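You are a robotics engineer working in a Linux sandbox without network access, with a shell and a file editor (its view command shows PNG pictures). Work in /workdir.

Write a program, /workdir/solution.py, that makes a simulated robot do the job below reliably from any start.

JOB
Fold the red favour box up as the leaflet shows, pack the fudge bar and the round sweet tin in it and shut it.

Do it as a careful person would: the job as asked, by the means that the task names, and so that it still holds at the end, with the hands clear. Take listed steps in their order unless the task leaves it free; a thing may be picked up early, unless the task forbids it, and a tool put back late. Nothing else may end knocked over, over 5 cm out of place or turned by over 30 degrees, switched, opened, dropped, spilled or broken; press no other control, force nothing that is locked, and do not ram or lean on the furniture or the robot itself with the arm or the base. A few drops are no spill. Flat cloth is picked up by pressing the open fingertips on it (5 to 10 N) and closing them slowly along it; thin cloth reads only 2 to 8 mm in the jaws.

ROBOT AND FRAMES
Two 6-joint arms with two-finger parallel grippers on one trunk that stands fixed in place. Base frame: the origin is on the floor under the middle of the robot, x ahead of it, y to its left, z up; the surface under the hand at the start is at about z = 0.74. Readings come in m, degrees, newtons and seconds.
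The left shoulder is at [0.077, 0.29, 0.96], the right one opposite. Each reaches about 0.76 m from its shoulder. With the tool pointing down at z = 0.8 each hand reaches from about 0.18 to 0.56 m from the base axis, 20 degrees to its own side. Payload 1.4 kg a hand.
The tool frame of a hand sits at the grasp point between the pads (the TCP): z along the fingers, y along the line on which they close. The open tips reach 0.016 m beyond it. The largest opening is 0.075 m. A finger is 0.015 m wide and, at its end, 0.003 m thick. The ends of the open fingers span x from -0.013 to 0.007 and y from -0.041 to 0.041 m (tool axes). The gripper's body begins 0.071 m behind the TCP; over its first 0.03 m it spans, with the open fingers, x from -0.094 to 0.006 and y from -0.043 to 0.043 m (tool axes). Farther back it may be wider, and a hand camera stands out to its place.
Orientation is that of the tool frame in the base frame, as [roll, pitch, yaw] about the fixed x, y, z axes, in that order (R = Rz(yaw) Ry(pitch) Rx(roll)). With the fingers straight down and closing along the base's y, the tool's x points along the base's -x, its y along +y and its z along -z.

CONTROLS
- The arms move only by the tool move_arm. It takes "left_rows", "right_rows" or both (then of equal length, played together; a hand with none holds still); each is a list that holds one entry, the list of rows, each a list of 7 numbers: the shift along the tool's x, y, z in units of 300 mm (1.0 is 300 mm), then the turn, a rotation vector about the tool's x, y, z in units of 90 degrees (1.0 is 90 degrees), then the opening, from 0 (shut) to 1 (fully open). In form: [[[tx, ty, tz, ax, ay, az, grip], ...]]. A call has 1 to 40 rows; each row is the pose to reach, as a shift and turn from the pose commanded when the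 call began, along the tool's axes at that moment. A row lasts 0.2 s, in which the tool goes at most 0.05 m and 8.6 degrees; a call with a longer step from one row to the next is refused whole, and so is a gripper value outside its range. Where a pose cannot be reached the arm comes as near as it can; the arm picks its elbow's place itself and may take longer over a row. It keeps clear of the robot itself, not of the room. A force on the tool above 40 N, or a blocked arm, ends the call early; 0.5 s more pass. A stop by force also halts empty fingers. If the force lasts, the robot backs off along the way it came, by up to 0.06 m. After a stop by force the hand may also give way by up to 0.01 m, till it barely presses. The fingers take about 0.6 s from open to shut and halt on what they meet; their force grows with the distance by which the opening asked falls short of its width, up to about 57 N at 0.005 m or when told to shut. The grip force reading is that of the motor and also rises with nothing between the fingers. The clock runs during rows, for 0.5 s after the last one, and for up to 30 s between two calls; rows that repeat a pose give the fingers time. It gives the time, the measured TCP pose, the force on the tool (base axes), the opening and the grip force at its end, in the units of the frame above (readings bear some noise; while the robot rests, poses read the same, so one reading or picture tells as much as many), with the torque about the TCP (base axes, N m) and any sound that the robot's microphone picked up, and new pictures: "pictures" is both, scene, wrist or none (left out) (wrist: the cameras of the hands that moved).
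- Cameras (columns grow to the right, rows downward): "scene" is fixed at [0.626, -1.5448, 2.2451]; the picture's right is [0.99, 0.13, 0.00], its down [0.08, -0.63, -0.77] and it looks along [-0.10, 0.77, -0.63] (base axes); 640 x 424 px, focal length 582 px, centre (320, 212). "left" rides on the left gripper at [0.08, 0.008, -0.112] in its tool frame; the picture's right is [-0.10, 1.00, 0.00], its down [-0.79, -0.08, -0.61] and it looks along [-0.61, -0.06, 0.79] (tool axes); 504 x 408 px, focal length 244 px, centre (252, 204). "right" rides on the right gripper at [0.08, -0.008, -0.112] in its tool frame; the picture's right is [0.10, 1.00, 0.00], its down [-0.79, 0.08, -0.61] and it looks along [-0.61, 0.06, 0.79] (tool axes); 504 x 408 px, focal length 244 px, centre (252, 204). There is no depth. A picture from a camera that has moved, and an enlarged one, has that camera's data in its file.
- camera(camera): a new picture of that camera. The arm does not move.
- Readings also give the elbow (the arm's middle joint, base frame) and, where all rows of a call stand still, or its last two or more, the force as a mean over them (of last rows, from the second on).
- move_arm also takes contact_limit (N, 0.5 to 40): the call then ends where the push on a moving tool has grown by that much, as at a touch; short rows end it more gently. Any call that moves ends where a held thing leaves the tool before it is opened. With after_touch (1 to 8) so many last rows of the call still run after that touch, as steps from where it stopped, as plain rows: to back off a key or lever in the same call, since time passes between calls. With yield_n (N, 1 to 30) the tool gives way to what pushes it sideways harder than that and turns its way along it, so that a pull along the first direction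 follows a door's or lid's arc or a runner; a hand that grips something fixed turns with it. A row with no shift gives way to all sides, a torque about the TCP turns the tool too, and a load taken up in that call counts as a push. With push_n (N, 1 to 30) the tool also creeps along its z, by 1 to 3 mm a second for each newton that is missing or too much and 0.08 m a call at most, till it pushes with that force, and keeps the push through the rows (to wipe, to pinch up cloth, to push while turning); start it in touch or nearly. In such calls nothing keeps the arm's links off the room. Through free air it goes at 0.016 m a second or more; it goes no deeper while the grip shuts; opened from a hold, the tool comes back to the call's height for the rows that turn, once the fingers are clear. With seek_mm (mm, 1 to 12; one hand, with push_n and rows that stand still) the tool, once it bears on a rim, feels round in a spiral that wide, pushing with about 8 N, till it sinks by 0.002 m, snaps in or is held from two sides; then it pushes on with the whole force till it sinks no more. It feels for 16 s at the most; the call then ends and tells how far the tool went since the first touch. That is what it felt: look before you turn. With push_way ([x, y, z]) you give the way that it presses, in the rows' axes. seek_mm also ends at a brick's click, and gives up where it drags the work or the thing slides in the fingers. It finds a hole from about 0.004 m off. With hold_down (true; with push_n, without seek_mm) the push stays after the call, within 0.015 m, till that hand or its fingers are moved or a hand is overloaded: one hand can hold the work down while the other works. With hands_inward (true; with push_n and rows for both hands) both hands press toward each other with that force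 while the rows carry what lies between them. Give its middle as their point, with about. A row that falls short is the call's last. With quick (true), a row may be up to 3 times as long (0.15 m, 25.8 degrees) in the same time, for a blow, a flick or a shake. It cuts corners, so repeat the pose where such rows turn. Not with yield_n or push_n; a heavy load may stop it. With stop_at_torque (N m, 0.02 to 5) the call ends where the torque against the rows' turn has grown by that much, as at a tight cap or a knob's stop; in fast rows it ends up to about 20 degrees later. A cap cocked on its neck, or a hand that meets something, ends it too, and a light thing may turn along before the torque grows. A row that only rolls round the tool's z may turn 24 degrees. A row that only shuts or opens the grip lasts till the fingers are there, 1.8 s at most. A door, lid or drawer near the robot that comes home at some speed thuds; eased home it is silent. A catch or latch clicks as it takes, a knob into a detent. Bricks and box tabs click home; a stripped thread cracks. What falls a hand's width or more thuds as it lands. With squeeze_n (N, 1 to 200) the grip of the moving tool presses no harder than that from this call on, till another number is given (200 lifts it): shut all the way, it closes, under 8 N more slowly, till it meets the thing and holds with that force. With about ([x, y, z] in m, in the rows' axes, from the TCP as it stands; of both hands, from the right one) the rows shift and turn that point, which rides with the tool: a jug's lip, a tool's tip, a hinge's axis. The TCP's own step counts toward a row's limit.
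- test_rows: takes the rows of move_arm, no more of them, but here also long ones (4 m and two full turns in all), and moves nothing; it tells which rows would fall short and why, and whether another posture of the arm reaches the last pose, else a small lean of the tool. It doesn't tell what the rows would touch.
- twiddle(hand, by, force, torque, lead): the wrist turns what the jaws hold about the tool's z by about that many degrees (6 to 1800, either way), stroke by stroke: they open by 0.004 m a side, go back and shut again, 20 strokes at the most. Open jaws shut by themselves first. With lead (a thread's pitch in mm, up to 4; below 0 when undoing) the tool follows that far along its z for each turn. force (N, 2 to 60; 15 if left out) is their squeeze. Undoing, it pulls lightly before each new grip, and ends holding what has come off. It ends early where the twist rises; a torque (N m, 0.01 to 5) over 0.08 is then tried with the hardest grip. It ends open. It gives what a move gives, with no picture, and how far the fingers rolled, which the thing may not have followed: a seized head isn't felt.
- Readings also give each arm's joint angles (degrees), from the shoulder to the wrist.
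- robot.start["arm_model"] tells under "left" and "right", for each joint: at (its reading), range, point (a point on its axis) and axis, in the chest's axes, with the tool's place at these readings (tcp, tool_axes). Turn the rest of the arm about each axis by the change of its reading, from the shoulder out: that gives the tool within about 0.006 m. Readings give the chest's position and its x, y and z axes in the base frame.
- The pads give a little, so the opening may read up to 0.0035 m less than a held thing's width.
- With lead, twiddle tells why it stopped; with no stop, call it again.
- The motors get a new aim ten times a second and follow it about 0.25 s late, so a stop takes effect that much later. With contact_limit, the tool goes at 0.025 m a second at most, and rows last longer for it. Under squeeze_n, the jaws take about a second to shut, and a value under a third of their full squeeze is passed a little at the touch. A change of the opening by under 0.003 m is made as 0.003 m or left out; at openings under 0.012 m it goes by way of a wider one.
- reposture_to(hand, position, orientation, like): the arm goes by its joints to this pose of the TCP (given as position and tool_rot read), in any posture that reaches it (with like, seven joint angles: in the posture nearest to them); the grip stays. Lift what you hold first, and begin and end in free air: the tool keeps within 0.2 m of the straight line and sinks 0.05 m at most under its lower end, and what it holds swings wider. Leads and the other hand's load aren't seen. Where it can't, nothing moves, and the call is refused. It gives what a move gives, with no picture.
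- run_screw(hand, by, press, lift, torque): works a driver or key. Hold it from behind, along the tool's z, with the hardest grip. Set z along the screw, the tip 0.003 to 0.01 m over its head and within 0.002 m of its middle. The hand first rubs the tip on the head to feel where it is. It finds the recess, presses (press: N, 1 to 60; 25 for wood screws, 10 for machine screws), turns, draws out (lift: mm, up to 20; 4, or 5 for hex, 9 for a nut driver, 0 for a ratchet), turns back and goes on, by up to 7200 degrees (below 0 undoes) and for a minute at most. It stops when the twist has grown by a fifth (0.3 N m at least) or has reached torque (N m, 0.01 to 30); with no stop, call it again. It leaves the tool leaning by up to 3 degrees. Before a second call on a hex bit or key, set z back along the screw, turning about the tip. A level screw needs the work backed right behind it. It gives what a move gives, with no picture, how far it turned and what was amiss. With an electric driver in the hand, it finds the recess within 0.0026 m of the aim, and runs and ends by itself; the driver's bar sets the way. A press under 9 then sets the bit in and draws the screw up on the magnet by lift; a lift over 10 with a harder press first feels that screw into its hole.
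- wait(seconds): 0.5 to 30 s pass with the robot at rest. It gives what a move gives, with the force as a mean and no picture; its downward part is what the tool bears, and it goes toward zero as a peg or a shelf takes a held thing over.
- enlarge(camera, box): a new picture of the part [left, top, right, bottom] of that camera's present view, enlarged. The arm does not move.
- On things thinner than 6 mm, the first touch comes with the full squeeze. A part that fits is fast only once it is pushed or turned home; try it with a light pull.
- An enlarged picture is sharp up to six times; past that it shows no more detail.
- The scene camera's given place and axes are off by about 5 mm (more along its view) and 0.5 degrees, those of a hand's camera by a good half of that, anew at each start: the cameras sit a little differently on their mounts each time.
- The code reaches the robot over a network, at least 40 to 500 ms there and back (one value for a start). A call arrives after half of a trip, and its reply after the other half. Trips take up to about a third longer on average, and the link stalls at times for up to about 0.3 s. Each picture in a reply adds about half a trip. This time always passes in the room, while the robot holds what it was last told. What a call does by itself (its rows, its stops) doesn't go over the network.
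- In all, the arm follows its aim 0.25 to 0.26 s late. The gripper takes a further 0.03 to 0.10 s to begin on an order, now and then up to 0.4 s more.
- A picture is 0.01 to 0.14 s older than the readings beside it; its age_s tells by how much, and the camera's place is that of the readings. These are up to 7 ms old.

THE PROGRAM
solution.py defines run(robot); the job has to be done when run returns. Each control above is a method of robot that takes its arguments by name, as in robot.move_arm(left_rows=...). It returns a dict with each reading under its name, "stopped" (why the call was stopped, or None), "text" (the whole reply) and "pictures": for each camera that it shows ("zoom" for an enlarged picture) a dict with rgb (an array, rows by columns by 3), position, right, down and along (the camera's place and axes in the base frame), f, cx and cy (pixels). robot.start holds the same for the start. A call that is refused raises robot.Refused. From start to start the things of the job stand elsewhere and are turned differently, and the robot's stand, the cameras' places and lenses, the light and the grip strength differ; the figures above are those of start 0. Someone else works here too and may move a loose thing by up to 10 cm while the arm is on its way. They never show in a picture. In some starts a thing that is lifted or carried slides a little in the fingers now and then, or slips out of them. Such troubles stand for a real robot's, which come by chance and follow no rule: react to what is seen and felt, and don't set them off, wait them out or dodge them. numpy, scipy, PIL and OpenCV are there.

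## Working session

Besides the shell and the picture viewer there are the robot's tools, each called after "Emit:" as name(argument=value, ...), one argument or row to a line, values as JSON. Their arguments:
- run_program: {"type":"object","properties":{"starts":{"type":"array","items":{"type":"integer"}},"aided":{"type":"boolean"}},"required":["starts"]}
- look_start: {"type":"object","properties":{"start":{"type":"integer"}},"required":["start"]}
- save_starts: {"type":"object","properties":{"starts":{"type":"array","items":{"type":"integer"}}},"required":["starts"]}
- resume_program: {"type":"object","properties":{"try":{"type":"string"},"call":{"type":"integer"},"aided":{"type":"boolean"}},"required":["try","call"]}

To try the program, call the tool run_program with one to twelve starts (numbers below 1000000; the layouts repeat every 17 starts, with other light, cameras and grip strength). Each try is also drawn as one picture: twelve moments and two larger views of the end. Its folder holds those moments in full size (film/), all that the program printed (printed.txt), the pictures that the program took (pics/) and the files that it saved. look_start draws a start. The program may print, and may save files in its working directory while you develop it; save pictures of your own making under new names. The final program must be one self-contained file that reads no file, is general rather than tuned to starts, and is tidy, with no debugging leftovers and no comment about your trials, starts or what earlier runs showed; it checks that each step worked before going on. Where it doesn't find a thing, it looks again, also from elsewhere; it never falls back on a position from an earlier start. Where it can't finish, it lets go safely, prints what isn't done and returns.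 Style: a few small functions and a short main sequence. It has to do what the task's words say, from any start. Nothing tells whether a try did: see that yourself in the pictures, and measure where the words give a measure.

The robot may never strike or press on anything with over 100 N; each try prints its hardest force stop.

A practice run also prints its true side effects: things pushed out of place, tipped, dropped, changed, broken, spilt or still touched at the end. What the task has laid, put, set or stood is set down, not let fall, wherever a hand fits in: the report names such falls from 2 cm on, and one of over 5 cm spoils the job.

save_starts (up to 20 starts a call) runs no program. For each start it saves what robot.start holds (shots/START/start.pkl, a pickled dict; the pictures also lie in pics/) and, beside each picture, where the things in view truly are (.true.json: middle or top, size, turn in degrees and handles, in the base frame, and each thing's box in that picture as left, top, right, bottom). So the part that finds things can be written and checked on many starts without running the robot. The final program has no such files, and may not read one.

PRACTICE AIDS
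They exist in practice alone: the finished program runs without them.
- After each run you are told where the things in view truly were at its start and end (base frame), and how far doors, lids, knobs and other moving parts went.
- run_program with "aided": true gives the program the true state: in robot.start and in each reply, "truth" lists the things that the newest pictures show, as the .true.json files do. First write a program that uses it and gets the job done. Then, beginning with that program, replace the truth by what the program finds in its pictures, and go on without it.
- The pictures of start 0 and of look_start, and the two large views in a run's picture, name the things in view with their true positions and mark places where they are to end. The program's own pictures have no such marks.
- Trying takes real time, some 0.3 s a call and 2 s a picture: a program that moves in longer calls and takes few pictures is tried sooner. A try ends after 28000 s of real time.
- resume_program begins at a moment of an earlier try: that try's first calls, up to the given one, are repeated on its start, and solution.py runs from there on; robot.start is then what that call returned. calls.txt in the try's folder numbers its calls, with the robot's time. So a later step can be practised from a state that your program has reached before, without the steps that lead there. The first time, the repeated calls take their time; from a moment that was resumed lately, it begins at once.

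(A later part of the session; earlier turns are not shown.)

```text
truly, parts that move: red favour box left outer wall turns from 90 (shut) to 0 (open) degrees: 0 at the start, 0 to 0 on the way, 0 at the end; red favour box front wall turns from 90 (shut) to 0 (open) degrees: 0 at the start, 0 to 0 on the way, 0 at the end; red favour box back wall turns from 90 (shut) to 0 (open) degrees: -0 at the start, -0 to -0 on the way, -0 at the end; red favour box left wall top turns from 90 (shut) to 0 (open) degrees: 0 at the start, 0 to 0 on the way, 0 at the end; red favour box left front ear turns from 90 (shut) to 0 (open) degrees: -0 at the start, -0 to -0 on the way, -0 at the end; red favour box left back ear turns from 90 (shut) to 0 (open) degrees: 0 at the start, 0 to 0 on the way, 0 at the end; red favour box left inner wall turns from 90 (shut) to 0 (open) degrees: 0 at the start, 0 to 0 on the way, 0 at the end; red favour box right inner wall turns from 90 (shut) to 0 (open) degrees: 0 at the start, 0 to 0 on the way, 0 at the end

start 5: the program ran to its end; ended at 54 s after 39 calls; force stops 0; side effects: none; picture: runs/051_start5/film.png
truly, at the start (base frame, m): red favour box middle [0.261, 0.248, 0.741], turned -32.0 degrees; fudge bar middle [0.459, -0.063, 0.758], turned -174.0 degrees; red favour box inside top [0.263, 0.252, 0.743], turned -32.0 degrees; round sweet tin middle [0.463, -0.168, 0.759], turned -178.0 degrees; red favour box back wall middle [0.313, 0.333, 0.741], turned to -0.0 degrees (shut 90.0, open 0.0); red favour box right outer wall middle [0.381, 0.174, 0.741], turned to 0.0 degrees (shut 90.0, open 0.0); red favour box right back ear middle [0.427, 0.26, 0.741], turned to 0.0 degrees (shut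 90.0, open 0.0); red favour box front wall middle [0.209, 0.164, 0.741], turned to 0.0 degrees (shut 90.0, open 0.0); red favour box right wall top middle [0.411, 0.155, 0.741], turned to 0.0 degrees (shut 90.0, open 0.0); red favour box right front ear middle [0.324, 0.094, 0.741], turned to -0.0 degrees (shut 90.0, open 0.0); red favour box right inner wall middle [0.441, 0.136, 0.741], turned to 0.0 degrees (shut 90.0, open 0.0); red favour box lid middle [0.364, 0.415, 0.741], turned to 0.0 degrees (shut 90.0, open 0.0); red favour box left outer wall middle [0.141, 0.323, 0.741], turned to 0.0 degrees (shut 90.0, open 0.0); red favour box left back ear middle [0.198, 0.402, 0.741], turned to 0.0 degrees (shut 90.0, open 0.0); red favour box right lid wing middle [0.468, 0.352, 0.741], turned to 0.0 degrees (shut 90.0, open 0.0); water jug middle [0.425, -0.665, 0.865], turned 135.0 degrees
truly, at the end (base frame, m): red favour box middle [0.261, 0.248, 0.741], turned -32.0 degrees; fudge bar middle [0.459, -0.063, 0.758], turned -174.0 degrees; red favour box inside top [0.263, 0.252, 0.743], turned -32.0 degrees; round sweet tin middle [0.463, -0.168, 0.759], turned -178.0 degrees; red favour box right front ear middle [0.324, 0.094, 0.741], turned to -0.0 degrees (shut 90.0, open 0.0); sweets parts board middle [0.461, -0.113, 0.744], turned -178.0 degrees; red favour box back wall middle [0.313, 0.333, 0.741], turned to -0.0 degrees (shut 90.0, open 0.0); red favour box lid middle [0.364, 0.415, 0.741], turned to 0.0 degrees (shut 90.0, open 0.0); red favour box right back ear middle [0.427, 0.26, 0.741], turned to 0.0 degrees (shut 90.0, open 0.0); red favour box front wall middle [0.209, 0.164, 0.741], turned to 0.0 degrees (shut 90.0, open 0.0); red favour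 box right wall top middle [0.411, 0.155, 0.741], turned to 0.0 degrees (shut 90.0, open 0.0); red favour box right lid wing middle [0.468, 0.352, 0.741], turned to 0.0 degrees (shut 90.0, open 0.0); red favour box right inner wall middle [0.441, 0.136, 0.741], turned to 0.0 degrees (shut 90.0, open 0.0); red favour box right outer wall middle [0.381, 0.174, 0.741], turned to 0.0 degrees (shut 90.0, open 0.0); red favour box left lid wing middle [0.262, 0.48, 0.741], turned to 0.0 degrees (shut 90.0, open 0.0); red favour box left back ear middle [0.198, 0.402, 0.741], turned to 0.0 degrees (shut 90.0, open 0.0)
truly, parts that move: red favour box back wall turns from 90 (shut) to 0 (open) degrees: -0 at the start, -0 to -0 on the way, -0 at the end; red favour box right outer wall turns from 90 (shut) to 0 (open) degrees: 0 at the start, 0 to 0 on the way, 0 at the end; red favour box right back ear turns from 90 (shut) to 0 (open) degrees: 0 at the start, 0 to 0 on the way, 0 at the end; red favour box front wall turns from 90 (shut) to 0 (open) degrees: 0 at the start, 0 to 0 on the way, 0 at the end; red favour box right wall top turns from 90 (shut) to 0 (open) degrees: 0 at the start, 0 to 0 on the way, 0 at the end; red favour box right front ear turns from 90 (shut) to 0 (open) degrees: -0 at the start, -0 to -0 on the way, -0 at the end; red favour box right inner wall turns from 90 (shut) to 0 (open) degrees: 0 at the start, 0 to 0 on the way, 0 at the end; red favour box lid turns from 90 (shut) to 0 (open) degrees: 0 at the start, 0 to 0 on the way, 0 at the end

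start 7: the program ran to its end; ended at 58 s after 39 calls; force stops 0; side effects: none; picture: runs/051_start7/film.png
truly, at the start (base frame, m): red favour box middle [0.28, 0.199, 0.741], turned -78.0 degrees; fudge bar middle [0.629, -0.1, 0.758], turned 38.0 degrees; red favour box inside top [0.284, 0.2, 0.743], turned -78.0 degrees; round sweet tin middle [0.571, -0.013, 0.759], turned 34.0 degrees; red favour box left back ear middle [0.347, 0.352, 0.741], turned to 0.0 degrees (shut 90.0, open 0.0); red favour box back wall middle [0.377, 0.22, 0.741], turned to -0.0 degrees (shut 90.0, open 0.0); red favour box left outer wall middle [0.25, 0.337, 0.741], turned to 0.0 degrees (shut 90.0, open 0.0); red favour box left wall top middle [0.242, 0.372, 0.741], turned to 0.0 degrees (shut 90.0, open 0.0); red favour box left lid wing middle [0.447, 0.36, 0.741], turned to 0.0 degrees (shut 90.0, open 0.0); red favour box lid middle [0.472, 0.241, 0.741], turned to 0.0 degrees (shut 90.0, open 0.0); red favour box left inner wall middle [0.235, 0.407, 0.741], turned to 0.0 degrees (shut 90.0, open 0.0); red favour box left front ear middle [0.156, 0.31, 0.741], turned to -0.0 degrees (shut 90.0, open 0.0); red favour box front wall middle [0.183, 0.178, 0.741], turned to 0.0 degrees (shut 90.0, open 0.0); red favour box right back ear middle [0.404, 0.088, 0.741], turned to 0.0 degrees (shut 90.0, open 0.0); red favour box right outer wall middle [0.31, 0.062, 0.741], turned to 0.0 degrees (shut 90.0, open 0.0); red favour box tuck flap middle [0.563, 0.261, 0.741], turned to -0.0 degrees (shut 90.0, open 0.0)
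truly, at the end (base frame, m): red favour box middle [0.28, 0.199, 0.741], turned -78.0 degrees; fudge bar middle [0.629, -0.1, 0.758], turned 38.0 degrees; red favour box inside top [0.284, 0.2, 0.743], turned -78.0 degrees; round sweet tin middle [0.571, -0.013, 0.759], turned 34.0 degrees; red favour box right inner wall middle [0.325, -0.008, 0.741], turned to 0.0 degrees (shut 90.0, open 0.0); red favour box right wall top middle [0.317, 0.027, 0.741], turned to 0.0 degrees (shut 90.0, open 0.0); red favour box right outer wall middle [0.31, 0.062, 0.741], turned to 0.0 degrees (shut 90.0, open 0.0); red favour box right front ear middle [0.213, 0.047, 0.741], turned to -0.0 degrees (shut 90.0, open 0.0); red favour box left back ear middle [0.347, 0.352, 0.741], turned to 0.0 degrees (shut 90.0, open 0.0); red favour box back wall middle [0.377, 0.22, 0.741], turned to -0.0 degrees (shut 90.0, open 0.0); red favour box right back ear middle [0.404, 0.088, 0.741], turned to 0.0 degrees (shut 90.0, open 0.0); red favour box left outer wall middle [0.25, 0.337, 0.741], turned to 0.0 degrees (shut 90.0, open 0.0); red favour box left lid wing middle [0.447, 0.36, 0.741], turned to 0.0 degrees (shut 90.0, open 0.0); red favour box lid middle [0.472, 0.241, 0.741], turned to 0.0 degrees (shut 90.0, open 0.0); red favour box left wall top middle [0.242, 0.372, 0.741], turned to 0.0 degrees (shut 90.0, open 0.0); red favour box left inner wall middle [0.235, 0.407, 0.741], turned to 0.0 degrees (shut 90.0, open 0.0)
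truly, parts that move: red favour box left back ear turns from 90 (shut) to 0 (open) degrees: 0 at the start, 0 to 0 on the way, 0 at the end; red favour box back wall turns from 90 (shut) to 0 (open) degrees: -0 at the start, -0 to -0 on the way, -0 at the end; red favour box left outer wall turns from 90 (shut) to 0 (open) degrees: 0 at the start, 0 to 0 on the way, 0 at the end; red favour box left wall top turns from 90 (shut) to 0 (open) degrees: 0 at the start, 0 to 0 on the way, 0 at the end; red favour box left lid wing turns from 90 (shut) to 0 (open) degrees: 0 at the start, 0 to 0 on the way, 0 at the end; red favour box lid turns from 90 (shut) to 0 (open) degrees: 0 at the start, 0 to 0 on the way, 0 at the end; red favour box left inner wall turns from 90 (shut) to 0 (open) degrees: 0 at the start, 0 to 0 on the way, 0 at the end; red favour box left front ear turns from 90 (shut) to 0 (open) degrees: -0 at the start, -0 to -0 on the way, -0 at the end

start 8: the program ran to its end; ended at 54 s after 39 calls; force stops 0; side effects: none; picture: runs/051_start8/film.png
truly, at the start (base frame, m): red favour box middle [0.314, 0.193, 0.741], turned -7.0 degrees; fudge bar middle [0.491, -0.024, 0.758], turned -115.0 degrees; red favour box inside top [0.314, 0.197, 0.743], turned -7.0 degrees; round sweet tin middle [0.583, -0.074, 0.759], turned -119.0 degrees; red favour box back wall middle [0.325, 0.291, 0.741], turned to -0.0 degrees (shut 90.0, open 0.0); red favour box front wall middle [0.302, 0.095, 0.741], turned to 0.0 degrees (shut 90.0, open 0.0); red favour box right outer wall middle [0.454, 0.176, 0.741], turned to 0.0 degrees (shut 90.0, open 0.0); red favour box right back ear middle [0.459, 0.274, 0.741], turned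 to 0.0 degrees (shut 90.0, open 0.0); red favour box right wall top middle [0.49, 0.172, 0.741], turned to 0.0 degrees (shut 90.0, open 0.0); red favour box right front ear middle [0.436, 0.08, 0.741], turned to -0.0 degrees (shut 90.0, open 0.0); red favour box left outer wall middle [0.174, 0.209, 0.741], turned to 0.0 degrees (shut 90.0, open 0.0); red favour box left back ear middle [0.191, 0.305, 0.741], turned to 0.0 degrees (shut 90.0, open 0.0); red favour box lid middle [0.337, 0.388, 0.741], turned to 0.0 degrees (shut 90.0, open 0.0); red favour box right inner wall middle [0.525, 0.168, 0.741], turned to 0.0 degrees (shut 90.0, open 0.0); red favour box left front ear middle [0.168, 0.111, 0.741], turned to -0.0 degrees (shut 90.0, open 0.0); water jug middle [0.46, -0.629, 0.865], turned 135.0 degrees
truly, at the end (base frame, m): red favour box middle [0.314, 0.193, 0.741], turned -7.0 degrees; fudge bar middle [0.491, -0.024, 0.758], turned -115.0 degrees; red favour box inside top [0.314, 0.197, 0.743], turned -7.0 degrees; round sweet tin middle [0.583, -0.074, 0.759], turned -119.0 degrees; red favour box back wall middle [0.325, 0.291, 0.741], turned to -0.0 degrees (shut 90.0, open 0.0); red favour box front wall middle [0.302, 0.095, 0.741], turned to 0.0 degrees (shut 90.0, open 0.0); red favour box lid middle [0.337, 0.388, 0.741], turned to 0.0 degrees (shut 90.0, open 0.0); red favour box right back ear middle [0.459, 0.274, 0.741], turned to 0.0 degrees (shut 90.0, open 0.0); red favour box right front ear middle [0.436, 0.08, 0.741], turned to -0.0 degrees (shut 90.0, open 0.0); red favour box right lid wing middle [0.458, 0.375, 0.741], turned to 0.0 degrees (shut 90.0, open 0.0); sweets parts board middle [0.535, -0.048, 0.744], turned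 -119.0 degrees; red favour box right outer wall middle [0.454, 0.176, 0.741], turned to 0.0 degrees (shut 90.0, open 0.0); red favour box left back ear middle [0.191, 0.305, 0.741], turned to 0.0 degrees (shut 90.0, open 0.0); red favour box left front ear middle [0.168, 0.111, 0.741], turned to -0.0 degrees (shut 90.0, open 0.0); red favour box left lid wing middle [0.217, 0.403, 0.741], turned to 0.0 degrees (shut 90.0, open 0.0); red favour box right wall top middle [0.49, 0.172, 0.741], turned to 0.0 degrees (shut 90.0, open 0.0)
truly, parts that move: red favour box back wall turns from 90 (shut) to 0 (open) degrees: -0 at the start, -0 to -0 on the way, -0 at the end; red favour box front wall turns from 90 (shut) to 0 (open) degrees: 0 at the start, 0 to 0 on the way, 0 at the end; red favour box right outer wall turns from 90 (shut) to 0 (open) degrees: 0 at the start, 0 to 0 on the way, 0 at the end; red favour box right back ear turns from 90 (shut) to 0 (open) degrees: 0 at the start, 0 to 0 on the way, 0 at the end; red favour box right wall top turns from 90 (shut) to 0 (open) degrees: 0 at the start, 0 to 0 on the way, 0 at the end; red favour box right front ear turns from 90 (shut) to 0 (open) degrees: -0 at the start, -0 to -0 on the way, -0 at the end; red favour box left outer wall turns from 90 (shut) to 0 (open) degrees: 0 at the start, 0 to 0 on the way, 0 at the end; red favour box left back ear turns from 90 (shut) to 0 (open) degrees: 0 at the start, 0 to 0 on the way, 0 at the end

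start 10: the program ran to its end; ended at 49 s after 39 calls; force stops 0; side effects: none; picture: runs/051_start10/film.png
truly, at the start (base frame, m): red favour box middle [0.265, 0.15, 0.741], turned -37.0 degrees; fudge bar middle [0.592, -0.046, 0.758], turned -151.0 degrees; red favour box inside top [0.267, 0.153, 0.743], turned -37.0 degrees; round sweet tin middle [0.637, -0.141, 0.759], turned -155.0 degrees; red favour box back wall middle [0.324, 0.229, 0.741], turned to -0.0 degrees (shut 90.0, open 0.0); red favour box right outer wall middle [0.377, 0.065, 0.741], turned to 0.0 degrees (shut 90.0, open 0.0); red favour box front wall middle [0.205, 0.071, 0.741], turned to 0.0 degrees (shut 90.0, open 0.0); red favour box right back ear middle [0.431, 0.147, 0.741], turned to 0.0 degrees (shut 90.0, open 0.0); red favour box right front ear middle [0.314, -0.009, 0.741], turned to -0.0 degrees (shut 90.0, open 0.0); red favour box right wall top middle [0.406, 0.044, 0.741], turned to 0.0 degrees (shut 90.0, open 0.0); red favour box right inner wall middle [0.434, 0.022, 0.741], turned to 0.0 degrees (shut 90.0, open 0.0); red favour box left outer wall middle [0.152, 0.234, 0.741], turned to 0.0 degrees (shut 90.0, open 0.0); red favour box lid middle [0.383, 0.307, 0.741], turned to 0.0 degrees (shut 90.0, open 0.0); red favour box left back ear middle [0.215, 0.309, 0.741], turned to 0.0 degrees (shut 90.0, open 0.0); red favour box left front ear middle [0.098, 0.152, 0.741], turned to -0.0 degrees (shut 90.0, open 0.0); red favour box right lid wing middle [0.48, 0.235, 0.741], turned to 0.0 degrees (shut 90.0, open 0.0)
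truly, at the end (base frame, m): red favour box middle [0.265, 0.15, 0.741], turned -37.0 degrees; fudge bar middle [0.592, -0.046, 0.758], turned -151.0 degrees; red favour box inside top [0.267, 0.153, 0.743], turned -37.0 degrees; round sweet tin middle [0.637, -0.141, 0.759], turned -155.0 degrees; red favour box right front ear middle [0.314, -0.009, 0.741], turned to -0.0 degrees (shut 90.0, open 0.0); red favour box back wall middle [0.324, 0.229, 0.741], turned to -0.0 degrees (shut 90.0, open 0.0); red favour box lid middle [0.383, 0.307, 0.741], turned to 0.0 degrees (shut 90.0, open 0.0); red favour box right inner wall middle [0.434, 0.022, 0.741], turned to 0.0 degrees (shut 90.0, open 0.0); red favour box right wall top middle [0.406, 0.044, 0.741], turned to 0.0 degrees (shut 90.0, open 0.0); red favour box right outer wall middle [0.377, 0.065, 0.741], turned to 0.0 degrees (shut 90.0, open 0.0); red favour box right back ear middle [0.431, 0.147, 0.741], turned to 0.0 degrees (shut 90.0, open 0.0); red favour box right lid wing middle [0.48, 0.235, 0.741], turned to 0.0 degrees (shut 90.0, open 0.0); red favour box front wall middle [0.205, 0.071, 0.741], turned to 0.0 degrees (shut 90.0, open 0.0); red favour box left back ear middle [0.215, 0.309, 0.741], turned to 0.0 degrees (shut 90.0, open 0.0); red favour box left lid wing middle [0.286, 0.381, 0.741], turned to 0.0 degrees (shut 90.0, open 0.0); red favour box tuck flap middle [0.439, 0.382, 0.741], turned to -0.0 degrees (shut 90.0, open 0.0)
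truly, parts that move: red favour box back wall turns from 90 (shut) to 0 (open) degrees: -0 at the start, -0 to -0 on the way, -0 at the end; red favour box right outer wall turns from 90 (shut) to 0 (open) degrees: 0 at the start, 0 to 0 on the way, 0 at the end; red favour box front wall turns from 90 (shut) to 0 (open) degrees: 0 at the start, 0 to 0 on the way, 0 at the end; red favour box right back ear turns from 90 (shut) to 0 (open) degrees: 0 at the start, 0 to 0 on the way, 0 at the end; red favour box right front ear turns from 90 (shut) to 0 (open) degrees: -0 at the start, -0 to -0 on the way, -0 at the end; red favour box right wall top turns from 90 (shut) to 0 (open) degrees: 0 at the start, 0 to 0 on the way, 0 at the end; red favour box right inner wall turns from 90 (shut) to 0 (open) degrees: 0 at the start, 0 to 0 on the way, 0 at the end; red favour box left outer wall turns from 90 (shut) to 0 (open) degrees: 0 at the start, 0 to 0 on the way, 0 at the end

start 11: the program ran to its end; ended at 57 s after 47 calls; force stops 1, the hardest at 40 N; side effects: favour is still touched; favour front is still touched; picture: runs/051_start11/film.png
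truly, at the start (base frame, m): red favour box middle [0.367, 0.196, 0.741], turned -89.0 degrees; fudge bar middle [0.439, -0.191, 0.758], turned 132.0 degrees; red favour box inside top [0.371, 0.196, 0.743], turned -89.0 degrees; round sweet tin middle [0.356, -0.255, 0.759], turned 128.0 degrees; sweets parts board middle [0.4, -0.221, 0.744], turned 128.0 degrees; red favour box front wall middle [0.268, 0.194, 0.741], turned to 0.0 degrees (shut 90.0, open 0.0); red favour box right front ear middle [0.271, 0.06, 0.741], turned to -0.0 degrees (shut 90.0, open 0.0); red favour box right inner wall middle [0.37, -0.017, 0.741], turned to 0.0 degrees (shut 90.0, open 0.0); red favour box right outer wall middle [0.369, 0.055, 0.741], turned to 0.0 degrees (shut 90.0, open 0.0); red favour box right wall top middle [0.369, 0.019, 0.741], turned to 0.0 degrees (shut 90.0, open 0.0); red favour box back wall middle [0.466, 0.197, 0.741], turned to -0.0 degrees (shut 90.0, open 0.0); red favour box right back ear middle [0.467, 0.062, 0.741], turned to 0.0 degrees (shut 90.0, open 0.0); red favour box left front ear middle [0.268, 0.329, 0.741], turned to -0.0 degrees (shut 90.0, open 0.0); red favour box left outer wall middle [0.365, 0.337, 0.741], turned to 0.0 degrees (shut 90.0, open 0.0); red favour box left wall top middle [0.365, 0.372, 0.741], turned to 0.0 degrees (shut 90.0, open 0.0); red favour box left back ear middle [0.463, 0.332, 0.741], turned to 0.0 degrees (shut 90.0, open 0.0)
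truly, at the end (base frame, m): red favour box middle [0.367, 0.196, 0.742], turned -89.0 degrees; fudge bar middle [0.439, -0.191, 0.758], turned 132.0 degrees; red favour box inside top [0.371, 0.196, 0.743], turned -89.0 degrees; round sweet tin middle [0.356, -0.255, 0.759], turned 128.0 degrees; red favour box front wall middle [0.268, 0.194, 0.742], turned to 0.6 degrees (shut 90.0, open 0.0); red favour box right front ear middle [0.271, 0.06, 0.742], turned to 0.0 degrees (shut 90.0, open 0.0); red favour box right outer wall middle [0.368, 0.055, 0.742], turned to 0.8 degrees (shut 90.0, open 0.0); red favour box right wall top middle [0.369, 0.019, 0.742], turned to -0.0 degrees (shut 90.0, open 0.0); red favour box right inner wall middle [0.369, -0.017, 0.743], turned to -0.0 degrees (shut 90.0, open 0.0); red favour box left front ear middle [0.267, 0.329, 0.742], turned to 0.0 degrees (shut 90.0, open 0.0); red favour box back wall middle [0.466, 0.197, 0.742], turned to -0.0 degrees (shut 90.0, open 0.0); red favour box right back ear middle [0.466, 0.062, 0.742], turned to 0.0 degrees (shut 90.0, open 0.0); red favour box left outer wall middle [0.365, 0.337, 0.742], turned to 0.0 degrees (shut 90.0, open 0.0); red favour box left wall top middle [0.365, 0.372, 0.742], turned to -0.0 degrees (shut 90.0, open 0.0); red favour box left back ear middle [0.463, 0.332, 0.742], turned to -0.0 degrees (shut 90.0, open 0.0); red favour box left inner wall middle [0.364, 0.408, 0.742], turned to -0.0 degrees (shut 90.0, open 0.0)
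truly, parts that move: red favour box front wall turns from 90 (shut) to 0 (open) degrees: 0 at the start, 0 to 0.6 on the way, 0.6 at the end; red favour box right front ear turns from 90 (shut) to 0 (open) degrees: -0 at the start, -0 to -0 on the way, 0 at the end; red favour box right inner wall turns from 90 (shut) to 0 (open) degrees: 0 at the start, 0 to 0 on the way, -0 at the end; red favour box right outer wall turns from 90 (shut) to 0 (open) degrees: 0 at the start, 0 to 0.8 on the way, 0.8 at the end; red favour box right wall top turns from 90 (shut) to 0 (open) degrees: 0 at the start, 0 to 0 on the way, -0 at the end; red favour box back wall turns from 90 (shut) to 0 (open) degrees: -0 at the start, -0 to -0 on the way, -0 at the end; red favour box right back ear turns from 90 (shut) to 0 (open) degrees: 0 at the start, 0 to 0 on the way, 0 at the end; red favour box left front ear turns from 90 (shut) to 0 (open) degrees: -0 at the start, -0 to -0 on the way, 0 at the end

start 12: the program ran to its end; ended at 47 s after 39 calls; force stops 0; side effects: none; picture: runs/051_start12/film.png
truly, at the start (base frame, m): red favour box middle [0.444, 0.228, 0.741], turned -76.0 degrees; fudge bar middle [0.495, -0.188, 0.758], turned 148.0 degrees; red favour box inside top [0.447, 0.229, 0.743], turned -76.0 degrees; round sweet tin middle [0.434, -0.274, 0.759], turned 144.0 degrees; shredded paper tuft middle [0.378, -0.616, 0.983], turned -60.0 degrees; left small pail handle middle [0.397, -0.658, 0.929], turned to -0.0 degrees (shut 0.0, open 266.0); small tin pail middle [0.362, -0.678, 0.925], turned -60.0 degrees; red favour box front wall middle [0.348, 0.204, 0.741], turned to 0.0 degrees (shut 90.0, open 0.0); shredded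 paper tuft middle [0.424, -0.695, 0.983], turned -60.0 degrees; red favour box right front ear middle [0.381, 0.073, 0.741], turned to -0.0 degrees (shut 90.0, open 0.0); red favour box left front ear middle [0.316, 0.335, 0.741], turned to -0.0 degrees (shut 90.0, open 0.0); red favour box right outer wall middle [0.477, 0.091, 0.741], turned to 0.0 degrees (shut 90.0, open 0.0); water jug middle [-0.02, -0.57, 0.865], turned 90.0 degrees; red favour box right wall top middle [0.486, 0.056, 0.741], turned to 0.0 degrees (shut 90.0, open 0.0); red favour box left outer wall middle [0.41, 0.365, 0.741], turned to 0.0 degrees (shut 90.0, open 0.0); sweets parts board middle [0.466, -0.229, 0.744], turned 144.0 degrees
truly, at the end (base frame, m): red favour box middle [0.444, 0.228, 0.741], turned -76.0 degrees; fudge bar middle [0.495, -0.188, 0.758], turned 148.0 degrees; red favour box inside top [0.447, 0.229, 0.743], turned -76.0 degrees; round sweet tin middle [0.434, -0.274, 0.759], turned 144.0 degrees; red favour box right front ear middle [0.381, 0.073, 0.741], turned to -0.0 degrees (shut 90.0, open 0.0); red favour box left front ear middle [0.316, 0.335, 0.741], turned to -0.0 degrees (shut 90.0, open 0.0); red favour box left outer wall middle [0.41, 0.365, 0.741], turned to 0.0 degrees (shut 90.0, open 0.0); red favour box left wall top middle [0.401, 0.4, 0.741], turned to 0.0 degrees (shut 90.0, open 0.0); red favour box right inner wall middle [0.494, 0.022, 0.741], turned to 0.0 degrees (shut 90.0, open 0.0); red favour box left inner wall middle [0.393, 0.434, 0.741], turned to 0.0 degrees (shut 90.0, open 0.0); red favour box front wall middle [0.348, 0.204, 0.741], turned to 0.0 degrees (shut 90.0, open 0.0); red favour box right wall top middle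 [0.486, 0.056, 0.741], turned to 0.0 degrees (shut 90.0, open 0.0); red favour box right outer wall middle [0.477, 0.091, 0.741], turned to 0.0 degrees (shut 90.0, open 0.0); sweets parts board middle [0.466, -0.229, 0.744], turned 144.0 degrees; red favour box left back ear middle [0.506, 0.382, 0.741], turned to 0.0 degrees (shut 90.0, open 0.0); red favour box back wall middle [0.54, 0.252, 0.741], turned to -0.0 degrees (shut 90.0, open 0.0)
truly, parts that move: left small pail handle turns from 0 (shut) to 266 (open) degrees: -0 at the start, -0 to -0 on the way, -0 at the end; red favour box front wall turns from 90 (shut) to 0 (open) degrees: 0 at the start, 0 to 0 on the way, 0 at the end; red favour box right front ear turns from 90 (shut) to 0 (open) degrees: -0 at the start, -0 to -0 on the way, -0 at the end; red favour box left front ear turns from 90 (shut) to 0 (open) degrees: -0 at the start, -0 to -0 on the way, -0 at the end; red favour box right outer wall turns from 90 (shut) to 0 (open) degrees: 0 at the start, 0 to 0 on the way, 0 at the end; red favour box right wall top turns from 90 (shut) to 0 (open) degrees: 0 at the start, 0 to 0 on the way, 0 at the end; red favour box left outer wall turns from 90 (shut) to 0 (open) degrees: 0 at the start, 0 to 0 on the way, 0 at the end; red favour box left inner wall turns from 90 (shut) to 0 (open) degrees: 0 at the start, 0 to 0 on the way, 0 at the end

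start 13: the program ran to its end; ended at 85 s after 60 calls; force stops 1, the hardest at 40 N; side effects: favour is still touched; favour front is still touched; picture: runs/051_start13/film.png
truly, at the start (base frame, m): red favour box middle [0.354, 0.257, 0.741], turned -62.0 degrees; fudge bar middle [0.577, -0.054, 0.758], turned -26.0 degrees; red favour box inside top [0.358, 0.259, 0.743], turned -62.0 degrees; round sweet tin middle [0.629, 0.037, 0.759], turned -30.0 degrees; red favour box front wall middle [0.267, 0.211, 0.741], turned to 0.0 degrees (shut 90.0, open 0.0); red favour box left front ear middle [0.204, 0.33, 0.741], turned to -0.0 degrees (shut 90.0, open 0.0); red favour box left outer wall middle [0.288, 0.381, 0.741], turned to 0.0 degrees (shut 90.0, open 0.0); red favour box back wall middle [0.442, 0.304, 0.741], turned to -0.0 degrees (shut 90.0, open 0.0); red favour box right front ear middle [0.332, 0.092, 0.741], turned to -0.0 degrees (shut 90.0, open 0.0); red favour box right outer wall middle [0.421, 0.133, 0.741], turned to 0.0 degrees (shut 90.0, open 0.0); red favour box left wall top middle [0.271, 0.413, 0.741], turned to 0.0 degrees (shut 90.0, open 0.0); red favour box left back ear middle [0.377, 0.422, 0.741], turned to 0.0 degrees (shut 90.0, open 0.0); red favour box right wall top middle [0.438, 0.101, 0.741], turned to 0.0 degrees (shut 90.0, open 0.0); red favour box right back ear middle [0.504, 0.185, 0.741], turned to 0.0 degrees (shut 90.0, open 0.0); red favour box left inner wall middle [0.254, 0.444, 0.741], turned to 0.0 degrees (shut 90.0, open 0.0); red favour box right inner wall middle [0.455, 0.07, 0.741], turned to 0.0 degrees (shut 90.0, open 0.0)
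truly, at the end (base frame, m): red favour box middle [0.355, 0.258, 0.742], turned -62.0 degrees; fudge bar middle [0.577, -0.054, 0.758], turned -26.0 degrees; red favour box inside top [0.359, 0.26, 0.743], turned -62.0 degrees; round sweet tin middle [0.629, 0.037, 0.759], turned -30.0 degrees; red favour box front wall middle [0.269, 0.211, 0.748], turned to 11.7 degrees (shut 90.0, open 0.0); red favour box right front ear middle [0.333, 0.093, 0.748], turned to 0.0 degrees (shut 90.0, open 0.0); red favour box right outer wall middle [0.422, 0.133, 0.742], turned to 0.4 degrees (shut 90.0, open 0.0); red favour box right wall top middle [0.438, 0.102, 0.742], turned to -0.0 degrees (shut 90.0, open 0.0); red favour box right inner wall middle [0.455, 0.071, 0.742], turned to -0.0 degrees (shut 90.0, open 0.0); red favour box left front ear middle [0.206, 0.331, 0.748], turned to 0.0 degrees (shut 90.0, open 0.0); red favour box back wall middle [0.443, 0.304, 0.742], turned to -0.1 degrees (shut 90.0, open 0.0); red favour box right back ear middle [0.505, 0.185, 0.742], turned to 0.0 degrees (shut 90.0, open 0.0); red favour box left outer wall middle [0.289, 0.382, 0.742], turned to 0.1 degrees (shut 90.0, open 0.0); red favour box left wall top middle [0.272, 0.414, 0.742], turned to -0.0 degrees (shut 90.0, open 0.0); red favour box left back ear middle [0.378, 0.423, 0.742], turned to 0.0 degrees (shut 90.0, open 0.0); red favour box left inner wall middle [0.255, 0.445, 0.742], turned to -0.0 degrees (shut 90.0, open 0.0)
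truly, parts that move: red favour box front wall turns from 90 (shut) to 0 (open) degrees: 0 at the start, 0 to 11.7 on the way, 11.7 at the end; red favour box left front ear turns from 90 (shut) to 0 (open) degrees: -0 at the start, -0 to -0 on the way, 0 at the end; red favour box left outer wall turns from 90 (shut) to 0 (open) degrees: 0 at the start, 0 to 0.1 on the way, 0.1 at the end; red favour box back wall turns from 90 (shut) to 0 (open) degrees: -0 at the start, -0.1 to -0 on the way, -0.1 at the end; red favour box right front ear turns from 90 (shut) to 0 (open) degrees: -0 at the start, -0 to -0 on the way, 0 at the end; red favour box right outer wall turns from 90 (shut) to 0 (open) degrees: 0 at the start, 0 to 0.4 on the way, 0.4 at the end; red favour box left wall top turns from 90 (shut) to 0 (open) degrees: 0 at the start, 0 to 0 on the way, -0 at the end; red favour box left back ear turns from 90 (shut) to 0 (open) degrees: 0 at the start, 0 to 0 on the way, 0 at the end

start 15: the program ran to its end; ended at 56 s after 47 calls; force stops 1, the hardest at 40 N; side effects: favour is still touched; picture: runs/051_start15/film.png
truly, at the start (base frame, m): red favour box middle [0.346, 0.249, 0.741], turned -38.0 degrees; fudge bar middle [0.623, -0.015, 0.758], turned -164.0 degrees; red favour box inside top [0.348, 0.252, 0.743], turned -38.0 degrees; round sweet tin middle [0.645, -0.118, 0.759], turned -168.0 degrees; water jug middle [0.531, -0.629, 0.865], turned 135.0 degrees; red favour box left outer wall middle [0.235, 0.335, 0.741], turned to 0.0 degrees (shut 90.0, open 0.0); red favour box front wall middle [0.286, 0.171, 0.741], turned to 0.0 degrees (shut 90.0, open 0.0); red favour box left front ear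 middle [0.18, 0.254, 0.741], turned to -0.0 degrees (shut 90.0, open 0.0); red favour box left wall top middle [0.206, 0.357, 0.741], turned to 0.0 degrees (shut 90.0, open 0.0); red favour box back wall middle [0.407, 0.327, 0.741], turned to -0.0 degrees (shut 90.0, open 0.0); red favour box left back ear middle [0.299, 0.409, 0.741], turned to 0.0 degrees (shut 90.0, open 0.0); red favour box left inner wall middle [0.178, 0.379, 0.741], turned to 0.0 degrees (shut 90.0, open 0.0); red favour box right outer wall middle [0.457, 0.163, 0.741], turned to 0.0 degrees (shut 90.0, open 0.0); red favour box right front ear middle [0.393, 0.089, 0.741], turned to -0.0 degrees (shut 90.0, open 0.0); red favour box right back ear middle [0.513, 0.244, 0.741], turned to 0.0 degrees (shut 90.0, open 0.0); red favour box lid middle [0.466, 0.404, 0.741], turned to 0.0 degrees (shut 90.0, open 0.0)
truly, at the end (base frame, m): red favour box middle [0.345, 0.248, 0.742], turned -38.0 degrees; fudge bar middle [0.623, -0.015, 0.758], turned -164.0 degrees; red favour box inside top [0.348, 0.251, 0.743], turned -38.0 degrees; round sweet tin middle [0.645, -0.118, 0.759], turned -168.0 degrees; red favour box front wall middle [0.285, 0.17, 0.742], turned to 0.2 degrees (shut 90.0, open 0.0); red favour box right front ear middle [0.392, 0.088, 0.742], turned to 0.0 degrees (shut 90.0, open 0.0); red favour box right outer wall middle [0.457, 0.161, 0.742], turned to 0.2 degrees (shut 90.0, open 0.0); red favour box right wall top middle [0.485, 0.139, 0.742], turned to 0.0 degrees (shut 90.0, open 0.0); red favour box right inner wall middle [0.513, 0.118, 0.742], turned to -0.0 degrees (shut 90.0, open 0.0); red favour box left front ear middle [0.179, 0.254, 0.742], turned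 to 0.0 degrees (shut 90.0, open 0.0); red favour box back wall middle [0.406, 0.326, 0.742], turned to -0.0 degrees (shut 90.0, open 0.0); red favour box right back ear middle [0.512, 0.242, 0.742], turned to 0.0 degrees (shut 90.0, open 0.0); red favour box left outer wall middle [0.234, 0.335, 0.742], turned to 0.1 degrees (shut 90.0, open 0.0); red favour box left wall top middle [0.206, 0.357, 0.742], turned to -0.0 degrees (shut 90.0, open 0.0); red favour box left back ear middle [0.299, 0.408, 0.742], turned to 0.0 degrees (shut 90.0, open 0.0); red favour box left inner wall middle [0.178, 0.378, 0.742], turned to -0.0 degrees (shut 90.0, open 0.0)
truly, parts that move: red favour box left outer wall turns from 90 (shut) to 0 (open) degrees: 0 at the start, 0 to 0.1 on the way, 0.1 at the end; red favour box front wall turns from 90 (shut) to 0 (open) degrees: 0 at the start, 0 to 0.2 on the way, 0.2 at the end; red favour box left front ear turns from 90 (shut) to 0 (open) degrees: -0 at the start, -0 to -0 on the way, 0 at the end; red favour box left wall top turns from 90 (shut) to 0 (open) degrees: 0 at the start, 0 to 0 on the way, -0 at the end; red favour box back wall turns from 90 (shut) to 0 (open) degrees: -0 at the start, -0 to -0 on the way, -0 at the end; red favour box left back ear turns from 90 (shut) to 0 (open) degrees: 0 at the start, 0 to 0 on the way, 0 at the end; red favour box left inner wall turns from 90 (shut) to 0 (open) degrees: 0 at the start, 0 to 0 on the way, -0 at the end; red favour box right outer wall turns from 90 (shut) to 0 (open) degrees: 0 at the start, 0 to 0.2 on the way, 0.2 at the end

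start 16: the program ran to its end; ended at 47 s after 39 calls; force stops 0; side effects: none; picture: runs/051_start16/film.png
truly, at the start (base frame, m): red favour box middle [0.415, 0.213, 0.741], turned -58.0 degrees; fudge bar middle [0.499, -0.256, 0.758], turned -5.0 degrees; red favour box inside top [0.419, 0.215, 0.743], turned -58.0 degrees; round sweet tin middle [0.515, -0.152, 0.759], turned -9.0 degrees; shredded paper tuft middle [0.378, -0.616, 0.983], turned -60.0 degrees; shredded paper tuft middle [0.299, -0.661, 0.983], turned -60.0 degrees; red favour box front wall middle [0.331, 0.161, 0.741], turned to 0.0 degrees (shut 90.0, open 0.0); left small pail handle middle [0.397, -0.658, 0.929], turned to -0.0 degrees (shut 0.0, open 266.0); small tin pail middle [0.362, -0.678, 0.925], turned -60.0 degrees; shredded paper tuft middle [0.424, -0.695, 0.983], turned -60.0 degrees; red favour box left front ear middle [0.261, 0.277, 0.741], turned to -0.0 degrees (shut 90.0, open 0.0); shredded paper tuft middle [0.345, -0.741, 0.983], turned -60.0 degrees; red favour box right front ear middle [0.403, 0.047, 0.741], turned to -0.0 degrees (shut 90.0, open 0.0); red favour box left outer wall middle [0.341, 0.333, 0.741], turned to 0.0 degrees (shut 90.0, open 0.0); red favour box right outer wall middle [0.489, 0.093, 0.741], turned to 0.0 degrees (shut 90.0, open 0.0); red favour box left wall top middle [0.323, 0.364, 0.741], turned to 0.0 degrees (shut 90.0, open 0.0)
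truly, at the end (base frame, m): red favour box middle [0.415, 0.213, 0.741], turned -58.0 degrees; fudge bar middle [0.499, -0.256, 0.758], turned -5.0 degrees; red favour box inside top [0.419, 0.215, 0.743], turned -58.0 degrees; round sweet tin middle [0.515, -0.152, 0.759], turned -9.0 degrees; red favour box right front ear middle [0.403, 0.047, 0.741], turned to -0.0 degrees (shut 90.0, open 0.0); red favour box left outer wall middle [0.341, 0.333, 0.741], turned to 0.0 degrees (shut 90.0, open 0.0); red favour box left wall top middle [0.323, 0.364, 0.741], turned to 0.0 degrees (shut 90.0, open 0.0); red favour box left inner wall middle [0.304, 0.394, 0.741], turned to 0.0 degrees (shut 90.0, open 0.0); red favour box left back ear middle [0.428, 0.379, 0.741], turned to 0.0 degrees (shut 90.0, open 0.0); red favour box left front ear middle [0.261, 0.277, 0.741], turned to -0.0 degrees (shut 90.0, open 0.0); sweets parts board middle [0.506, -0.207, 0.744], turned -9.0 degrees; red favour box front wall middle [0.331, 0.161, 0.741], turned to 0.0 degrees (shut 90.0, open 0.0); red favour box back wall middle [0.5, 0.265, 0.741], turned to -0.0 degrees (shut 90.0, open 0.0); red favour box right wall top middle [0.508, 0.062, 0.741], turned to 0.0 degrees (shut 90.0, open 0.0); red favour box right inner wall middle [0.526, 0.032, 0.741], turned to 0.0 degrees (shut 90.0, open 0.0); red favour box right outer wall middle [0.489, 0.093, 0.741], turned to 0.0 degrees (shut 90.0, open 0.0)
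truly, parts that move: red favour box front wall turns from 90 (shut) to 0 (open) degrees: 0 at the start, 0 to 0 on the way, 0 at the end; left small pail handle turns from 0 (shut) to 266 (open) degrees: -0 at the start, -0 to -0 on the way, -0 at the end; red favour box left front ear turns from 90 (shut) to 0 (open) degrees: -0 at the start, -0 to -0 on the way, -0 at the end; red favour box right front ear turns from 90 (shut) to 0 (open) degrees: -0 at the start, -0 to -0 on the way, -0 at the end; red favour box left outer wall turns from 90 (shut) to 0 (open) degrees: 0 at the start, 0 to 0 on the way, 0 at the end; red favour box right outer wall turns from 90 (shut) to 0 (open) degrees: 0 at the start, 0 to 0 on the way, 0 at the end; red favour box left wall top turns from 90 (shut) to 0 (open) degrees: 0 at the start, 0 to 0 on the way, 0 at the end; red favour box left inner wall turns from 90 (shut) to 0 (open) degrees: 0 at the start, 0 to 0 on the way, 0 at the end
```

```bash
cd /workdir/runs; for s in 0 2 3 5 7 8 10 12 16; do echo "$s: $(grep -c '^+' 051_start$s/log.txt) ok;" $(grep -v '^+\|^MARK\|near' 051_start$s/log.txt | cut -c1-100) $(grep '^+' 051_start$s/log.txt | tail -1); done; for s in 11 13 15; do echo == $s; sed -n '/MARK sur/,$p' 051_start$s/log.txt | cut -c1-170; done; ls /tmp/map_*; cat /tmp/map.log
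```

```text
0: 8 ok; . 39 l -40 129 300 e 1 -1 0 F -1 1 -1 w75.0 . 39 r 257 -114 237 e -1 -1 -1 F 0 -1 1 w75.0 + 38 look st_sur 177/186 155/175 98/104 d 0 -1 0
2: 8 ok; ? plan stand_by l 0:j17 . 39 l 37 133 300 e 0 0 1 F 0 2 -1 w74.9 . 39 r 167 -229 237 e 2 0 -1 F -2 -1 -1 w74.9 + 38 look st_sur 190/223 143/161 2/114 d 0 1 0
3: 8 ok; . 39 l -72 101 299 e 1 -1 0 F -2 0 -1 w74.9 . 39 r 270 -69 236 e -1 1 -2 F 0 -1 0 w74.9 + 38 look st_sur 158/164 164/181 114/129 d 0 0 0
5: 8 ok; ? plan stand_by l 0:j20 ? plan stand_by l 0:j18 . 39 l 27 134 298 e -1 0 -1 F 1 1 1 w75.0 . 39 r 178 -218 236 e 0 1 -3 F -2 -2 -1 w75.0 + 38 look st_sur 95/119 153/162 112/115 d 0 1 0
7: 8 ok; . 39 l -82 98 298 e -1 -4 0 F 1 0 0 w75.0 . 39 r 278 -38 238 e -1 -1 -1 F 0 0 1 w75.0 + 38 look st_sur 210/238 176/199 113/118 d 0 0 0
8: 8 ok; . 39 l 33 104 299 e 0 -1 0 F 1 0 1 w75.0 . 39 r 19 -280 238 e 1 0 -1 F -2 0 -1 w75.0 + 38 look st_sur 189/209 174/186 66/70 d 0 0 0
10: 8 ok; . 39 l 16 137 298 e 1 -1 0 F -2 0 -1 w75.0 . 39 r 198 -201 238 e 1 1 -1 F 0 -3 -2 w75.0 + 38 look st_sur 157/180 152/165 103/108 d 0 -1 0
12: 8 ok; . 39 l -118 -60 300 e -1 -1 1 F 1 1 0 w75.1 . 39 r 237 -210 237 e 0 -1 -2 F 1 -3 -1 w75.1 + 38 look st_sur 198/198 179/187 145/158 d 0 0 0
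16: 8 ok; . 39 l -113 7 298 e -1 0 0 F 0 -2 -1 w74.9 . 39 r 180 -243 238 e 1 0 -1 F -1 -3 0 w74.9 + 38 look st_sur 85/90 154/156 146/150 d 0 0 0
== 11
MARK sur 39 t=49 [367 196 -89]
+ 43 look ratchet_front 164/169 65/74 94/95  d 0 0 0
. 44 het_front l 57 -73 6 e -3 -4 -2 F 0 1 2 w75.0  
. 46 het_front l 60 -72 -1 e 0 -3 -2 F -1 -2 24 w74.9  
!NOTE 47 stopped in row 1 (left hand): the force on the tool passed its limit at 40 N (the readings are from after the stop); the commanded pose is now the mea
. 47 het_front l 60 -69 1 e 0 0 0 F 0 -2 9 w68.0  
! <run_path>.Failed: the left hand was stopped on its way
. 47  l 64 -96 1 e 0 0 0 F 0 -2 9 w68.0  
. 47  r 277 -68 239 e -2 -2 0 F 0 -1 1 w75.0  
== 13
MARK sur 39 t=59 [354 257 -62]
+ 43 look ratchet_front 190/192 70/75 121/126  d 0 -1 0
. 44 het_front l 56 -73 7 e -4 -4 0 F 0 0 1 w74.9  
. 46 het_front l 57 -71 -1 e -3 -2 -2 F 0 -3 23 w74.9  
. 47 het_front l 57 -71 -1 e -3 -2 -2 F -1 -3 20 w67.6  
. 48 het_front l 57 -57 -5 e -3 4 -7 F 0 -2 11 w49.1 [356 258 -62] fw:12 
. 49 het_front l 58 -75 50 e -2 -6 -1 F 1 1 -1 w74.9  
+ 52 look ratchet_front 188/192 68/75 114/117  d 0 -1 0 fw:11/12
+ 56 look ratchet_front 188/191 64/76 119/124  d 0 -1 0
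. 57 het_front l 56 -71 6 e -4 -2 -1 F 1 -1 1 w74.9  
. 59 het_front l 58 -71 -1 e -2 -2 -2 F -1 -2 25 w74.9  
!NOTE 60 stopped in row 1 (left hand): the force on the tool passed its limit at 40 N (the readings are from after the stop); the commanded pose is now the mea
. 60 het_front l 59 -69 1 e 0 0 0 F -1 -2 8 w65.5 [355 258 -62] 
! <run_path>.Failed: the left hand was stopped on its way
. 60  l 63 -96 1 e 0 0 0 F -1 -2 8 w65.5  
. 60  r 220 -180 239 e -1 2 0 F 0 0 0 w74.9  
== 15
MARK sur 39 t=48 [346 249 -38]
+ 43 look ratchet_front 147/149 73/79 85/92  d 0 -1 0
. 44 het_front l 54 -70 6 e -6 -1 -1 F 0 0 1 w75.0  
. 46 het_front l 59 -72 -1 e -1 -3 -2 F -1 0 24 w75.0  
!NOTE 47 stopped in row 1 (left hand): the force on the tool passed its limit at 40 N (the readings are from after the stop); the commanded pose is now the mea
. 47 het_front l 59 -71 0 e 0 0 0 F 0 -1 8 w68.5 [345 248 -38] 
! <run_path>.Failed: the left hand was stopped on its way
. 47  l 63 -98 1 e 0 0 0 F 0 -1 8 w68.5  
. 47  r 134 -249 236 e -1 0 -2 F 1 1 0 w75.0  
/tmp/map_back.npy
/tmp/map_front.npy
/tmp/map_lockR.npy
```

```bash
cd /workdir/dev; sed -n 26,37p old/exp_old.py; sed -n 53,62p old/exp_old.py; grep -v '^look\|^see' ../runs/026_start*/log.txt | cut -c1-150 | sed -n 5,32p; grep -n "^4[4-8]" ../runs/051_start15/calls.txt | cut -c1-420
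```

```text
def pinch(a,c,x,lean,cs,cycles):
    rig=a.rig;pt=lambda w:(.004,cs*w/2,TIP)
    def P(roll,w): return rig.hinge(c)@pose((x,-.005,CARD/2),roll*X)@hand_at((0,0,0),(-cs*sin(lean),0,-cos(lean)),cs*X,pt(w))
    a.travel(pose(.05*Z)@P(-1.6,JAWS));look(a)
    for k in range(cycles):
        a.move([pose(.006*Z)@P(-1.6,JAWS)],pace=.035);a.trim()
        a.move([P(-1.6,JAWS)]*2,force=[0*Z,-22*Z],point=pt(.06))
        w=apply(inv(PANELS[c].hinge),PANELS[c].outline)[:,1].max()+.004
        a.move([P(-1.6,w)],force=-22*Z,point=pt(.06),jaws=w-.02,squeeze_n=14);w=a.width;show(a,'squeezed',pt(w))
        a.move([P(r,w) for r in(5,25,47)],force=-20*Z,point=pt(w));show(a,'rolled',pt(a.width))
        a.move([P(47,JAWS)]*2,force=[-8*Z,0*Z],point=pt(JAWS),jaws=JAWS,squeeze_n=200)
    a.move([pose(.05*Z)@P(20,JAWS)],pace=.035);show(a,'pinched');sync(rig)
def st_front(rig):
    a=rig.left;sync(rig);c='front wall'
    pinch(a,c,-.06,15,1,2)
    G=lambda k,r=.028:rig.hinge(c)@pose(turn=(k-90)*X)@hand_at((-.06,0,r),(-sin(15),0,-cos(15)),X)
    out=rig.hinge(c)[:3,1];a.move([pose(.028*out+.04*Z)@G(75,.014),pose(.028*out)@G(75,.014)])
    a.move([pose(.03*out)@G(75,.014),G(75,.028),G(75,.028)],jaws=[.045,0,0],pace=.008);show(a,'closed')
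    k=settle(a,c)
    bend(a,c,[90,115,143],k,force=[-3*Z,-5*Z,-12*Z]);rig.call('wait',seconds=3);show(a,'over');bend(a,c,[110,85],143);show(a,'back');settle(a,c)
    x,y=rig.box[:2,3];carry(a,.36,.235,-50)
    a.move([a.goal,pose(.09*Z)@a.goal],jaws=JAWS);look(a);show(a,'free')
31 pinched l tip 63 -99 66 err -1 -3 1 F 2 1 -1 w74.7/0 [347 250 1 -38 0] fw:30 
33 closed l tip 61 -68 35 err 1 6 8 F -1 -5 17 w4.4/16 [356 262 -0 -35 0] fw:65 
settle [351.9 257.2] -37.5 73 [356 262 -0 -35 0] fw:65
35 over l tip 61 -33 19 err 0 5 -3 F 2 3 12 w3.0/9 [356 262 -0 -35 0] fw:140 rfe:-7 
36 back l tip 60 -72 36 err -1 -2 0 F 3 1 -2 w2.7/8 [351 256 2 -37 1] fw:84 rfe:-1 
settle [350.8 255.3] -37.8 85 [351 256 2 -37 1] fw:84
37 carried l tip 45 -103 36 err -2 0 -1 F 2 1 0 w2.7/9 [348 238 2 -54 1] 
39 free l tip 65 -70 129 err 3 1 3 F 0 1 0 w74.5/0 [348 238 1 -54 0] fw:79 
MARK front 39 t=73 [348 238 1 -54 0] fw:79
45 squeezed l tip -95 204 -3 err -2 -7 -4 F 0 -1 16 w57.5/2 [348 239 1 -54 0] 
46 rolled l tip -95 204 -1 err -1 -7 -4 F -1 -1 17 w51.2/12 [348 239 1 -54 0] llw:49 
48 pinched l tip -128 215 65 err -1 0 -1 F 2 2 -1 w75.0/0 [348 241 1 -54 0] llw:19 
MARK lift 48 t=87 [348 241 1 -54 0] fw:79 llw:19
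press r [ 8. 21.]
50 hold r tip 49 0 -2 err -1 0 -4 F 2 -3 22 w0.0/34 [348 241 -0 -54 0] 
plan  l 4:c3 14:j10
[[-9 -9 -9 -9 -9 -9 -9 -9 -9 -9 -9 -9 -9 -9 -9 -9 -9 -9]
 [ 0  0  0  0  0  0  0  0  0  0  0  0  0  0 -2 -1  0  1]
 [ 5  5  5  5  5  5  5  5  5  5  4  4  4  4  4  4  4  4]]
55 5 l tip -70 199 49 err -4 0 -2 F -3 4 -2 w75.0/0 [353 242 -0 -57 0] bw:7 l:5 llw:46 
57 10 l tip -75 61 172 err -3 3 -2 F -2 3 -1 w75.0/0 [354 243 -0 -58 0] bw:80 l:8 llw:22 
58 11 l tip -78 90 166 err 2 1 4 F 3 -1 5 w2.7/50 [354 243 -0 -57 0] l:11 llw:8 
59 12 l tip -78 56 169 err 2 -1 3 F -3 5 -3 w2.6/50 [352 242 1 -56 0] bw:94 l:3 llw:6 
60 13 l tip -79 51 167 err 1 5 3 F -8 2 10 w2.5/50 [352 241 -0 -56 0] bw:98 l:-2 
62 14 l tip -80 47 160 err 0 9 3 F -10 1 23 w2.5/50 [352 241 -0 -56 0] bw:100 l:-5 
  LIMIT right [91.1 52.4 46.1 42.3 37.8 -7.1]
63 left r tip 193 2 54 err 3 -1 -2 F 0 -4 2 w0.0/34 [352 240 -0 -56 0] 
64 15 l tip -78 -12 141 err 2 9 7 F -2 -1 10 w2.4/50 [359 237 -0 -54 0] l:-3 llw:3 
44:44 52.9 s move_arm
45:45 53.6 s move_arm
46:46 54.6 s move_arm
47:47 55.7 s move_arm
```

```bash
cd /workdir/dev; grep -h "squeezed\|rolled\|NOTE" ../runs/02[3-9]_start*/log.txt | cut -c1-150 | head -30; ls old; grep -n -A22 "def move" old/c_motion*.py 2>/dev/null | head -40; ls ../runs/026_start15
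```

```text
23 rolled l tip 54 -65 0 err -6 0 -4 F 0 -4 14 w60.5/14 [346 249 -0 -37 0] fw:46 
26 rolled l tip 54 -64 0 err -6 -2 -2 F -1 -4 16 w59.5/13 [346 249 -0 -37 0] fw:59 
29 rolled l tip 54 -67 4 err -6 -4 1 F 3 2 21 w52.2/21 [345 248 -0 -37 0] fw:68 
32 rolled l tip 57 -66 7 err -3 1 0 F -2 4 24 w41.9/24 [345 248 1 -37 0] fw:84 
35 rolled l tip 56 -59 0 err -4 17 -16 F 1 -6 17 w5.0/28 [349 254 1 -38 0] fw:122 
22 squeezed l tip 56 -63 -2 err -4 -3 -3 F -2 -3 18 w70.3/12 [345 248 -0 -38 0] 
23 rolled l tip 56 -63 0 err -4 3 -6 F 0 -2 10 w58.2/0 [347 250 1 -38 0] fw:18 
28 squeezed l tip 56 -64 -2 err -4 -2 -3 F -1 -3 19 w66.3/12 [345 248 1 -38 0] 
29 rolled l tip 56 -64 0 err -4 0 -4 F 0 -2 14 w57.8/9 [347 250 -0 -38 0] fw:67 
45 squeezed l tip -95 204 -3 err -2 -7 -4 F 0 -1 16 w57.5/2 [348 239 1 -54 0] 
46 rolled l tip -95 204 -1 err -1 -7 -4 F -1 -1 17 w51.2/12 [348 239 1 -54 0] llw:49 
  NOTE 138 stopped in row 1 (right hand): the force on the tool passed its limit at 44 N (the readings are from after the stop); the commanded pose is
cal.py
cal2.py
calres.pkl
colfit.py
colfit2.py
dry.py
e1.py
e2.py
e3.py
e4.py
e5.py
e6.py
e6b.py
e7.py
e8.py
exp_old.py
f1.py
f2.py
f3.py
f4.py
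fing.py
fr.py
go.py
harness.py
kin.py
lib0.py
lib1.py
sim.py
src
t1.py
t2.py
calls.txt
film
film.png
log.txt
mark_back.pkl
mark_front.pkl
mark_lift.pkl
pics
printed.txt
shot018.pkl
shot039.pkl
shot041.pkl
shot052.pkl
solution.py
z1.png
z2.png
z3.png
```

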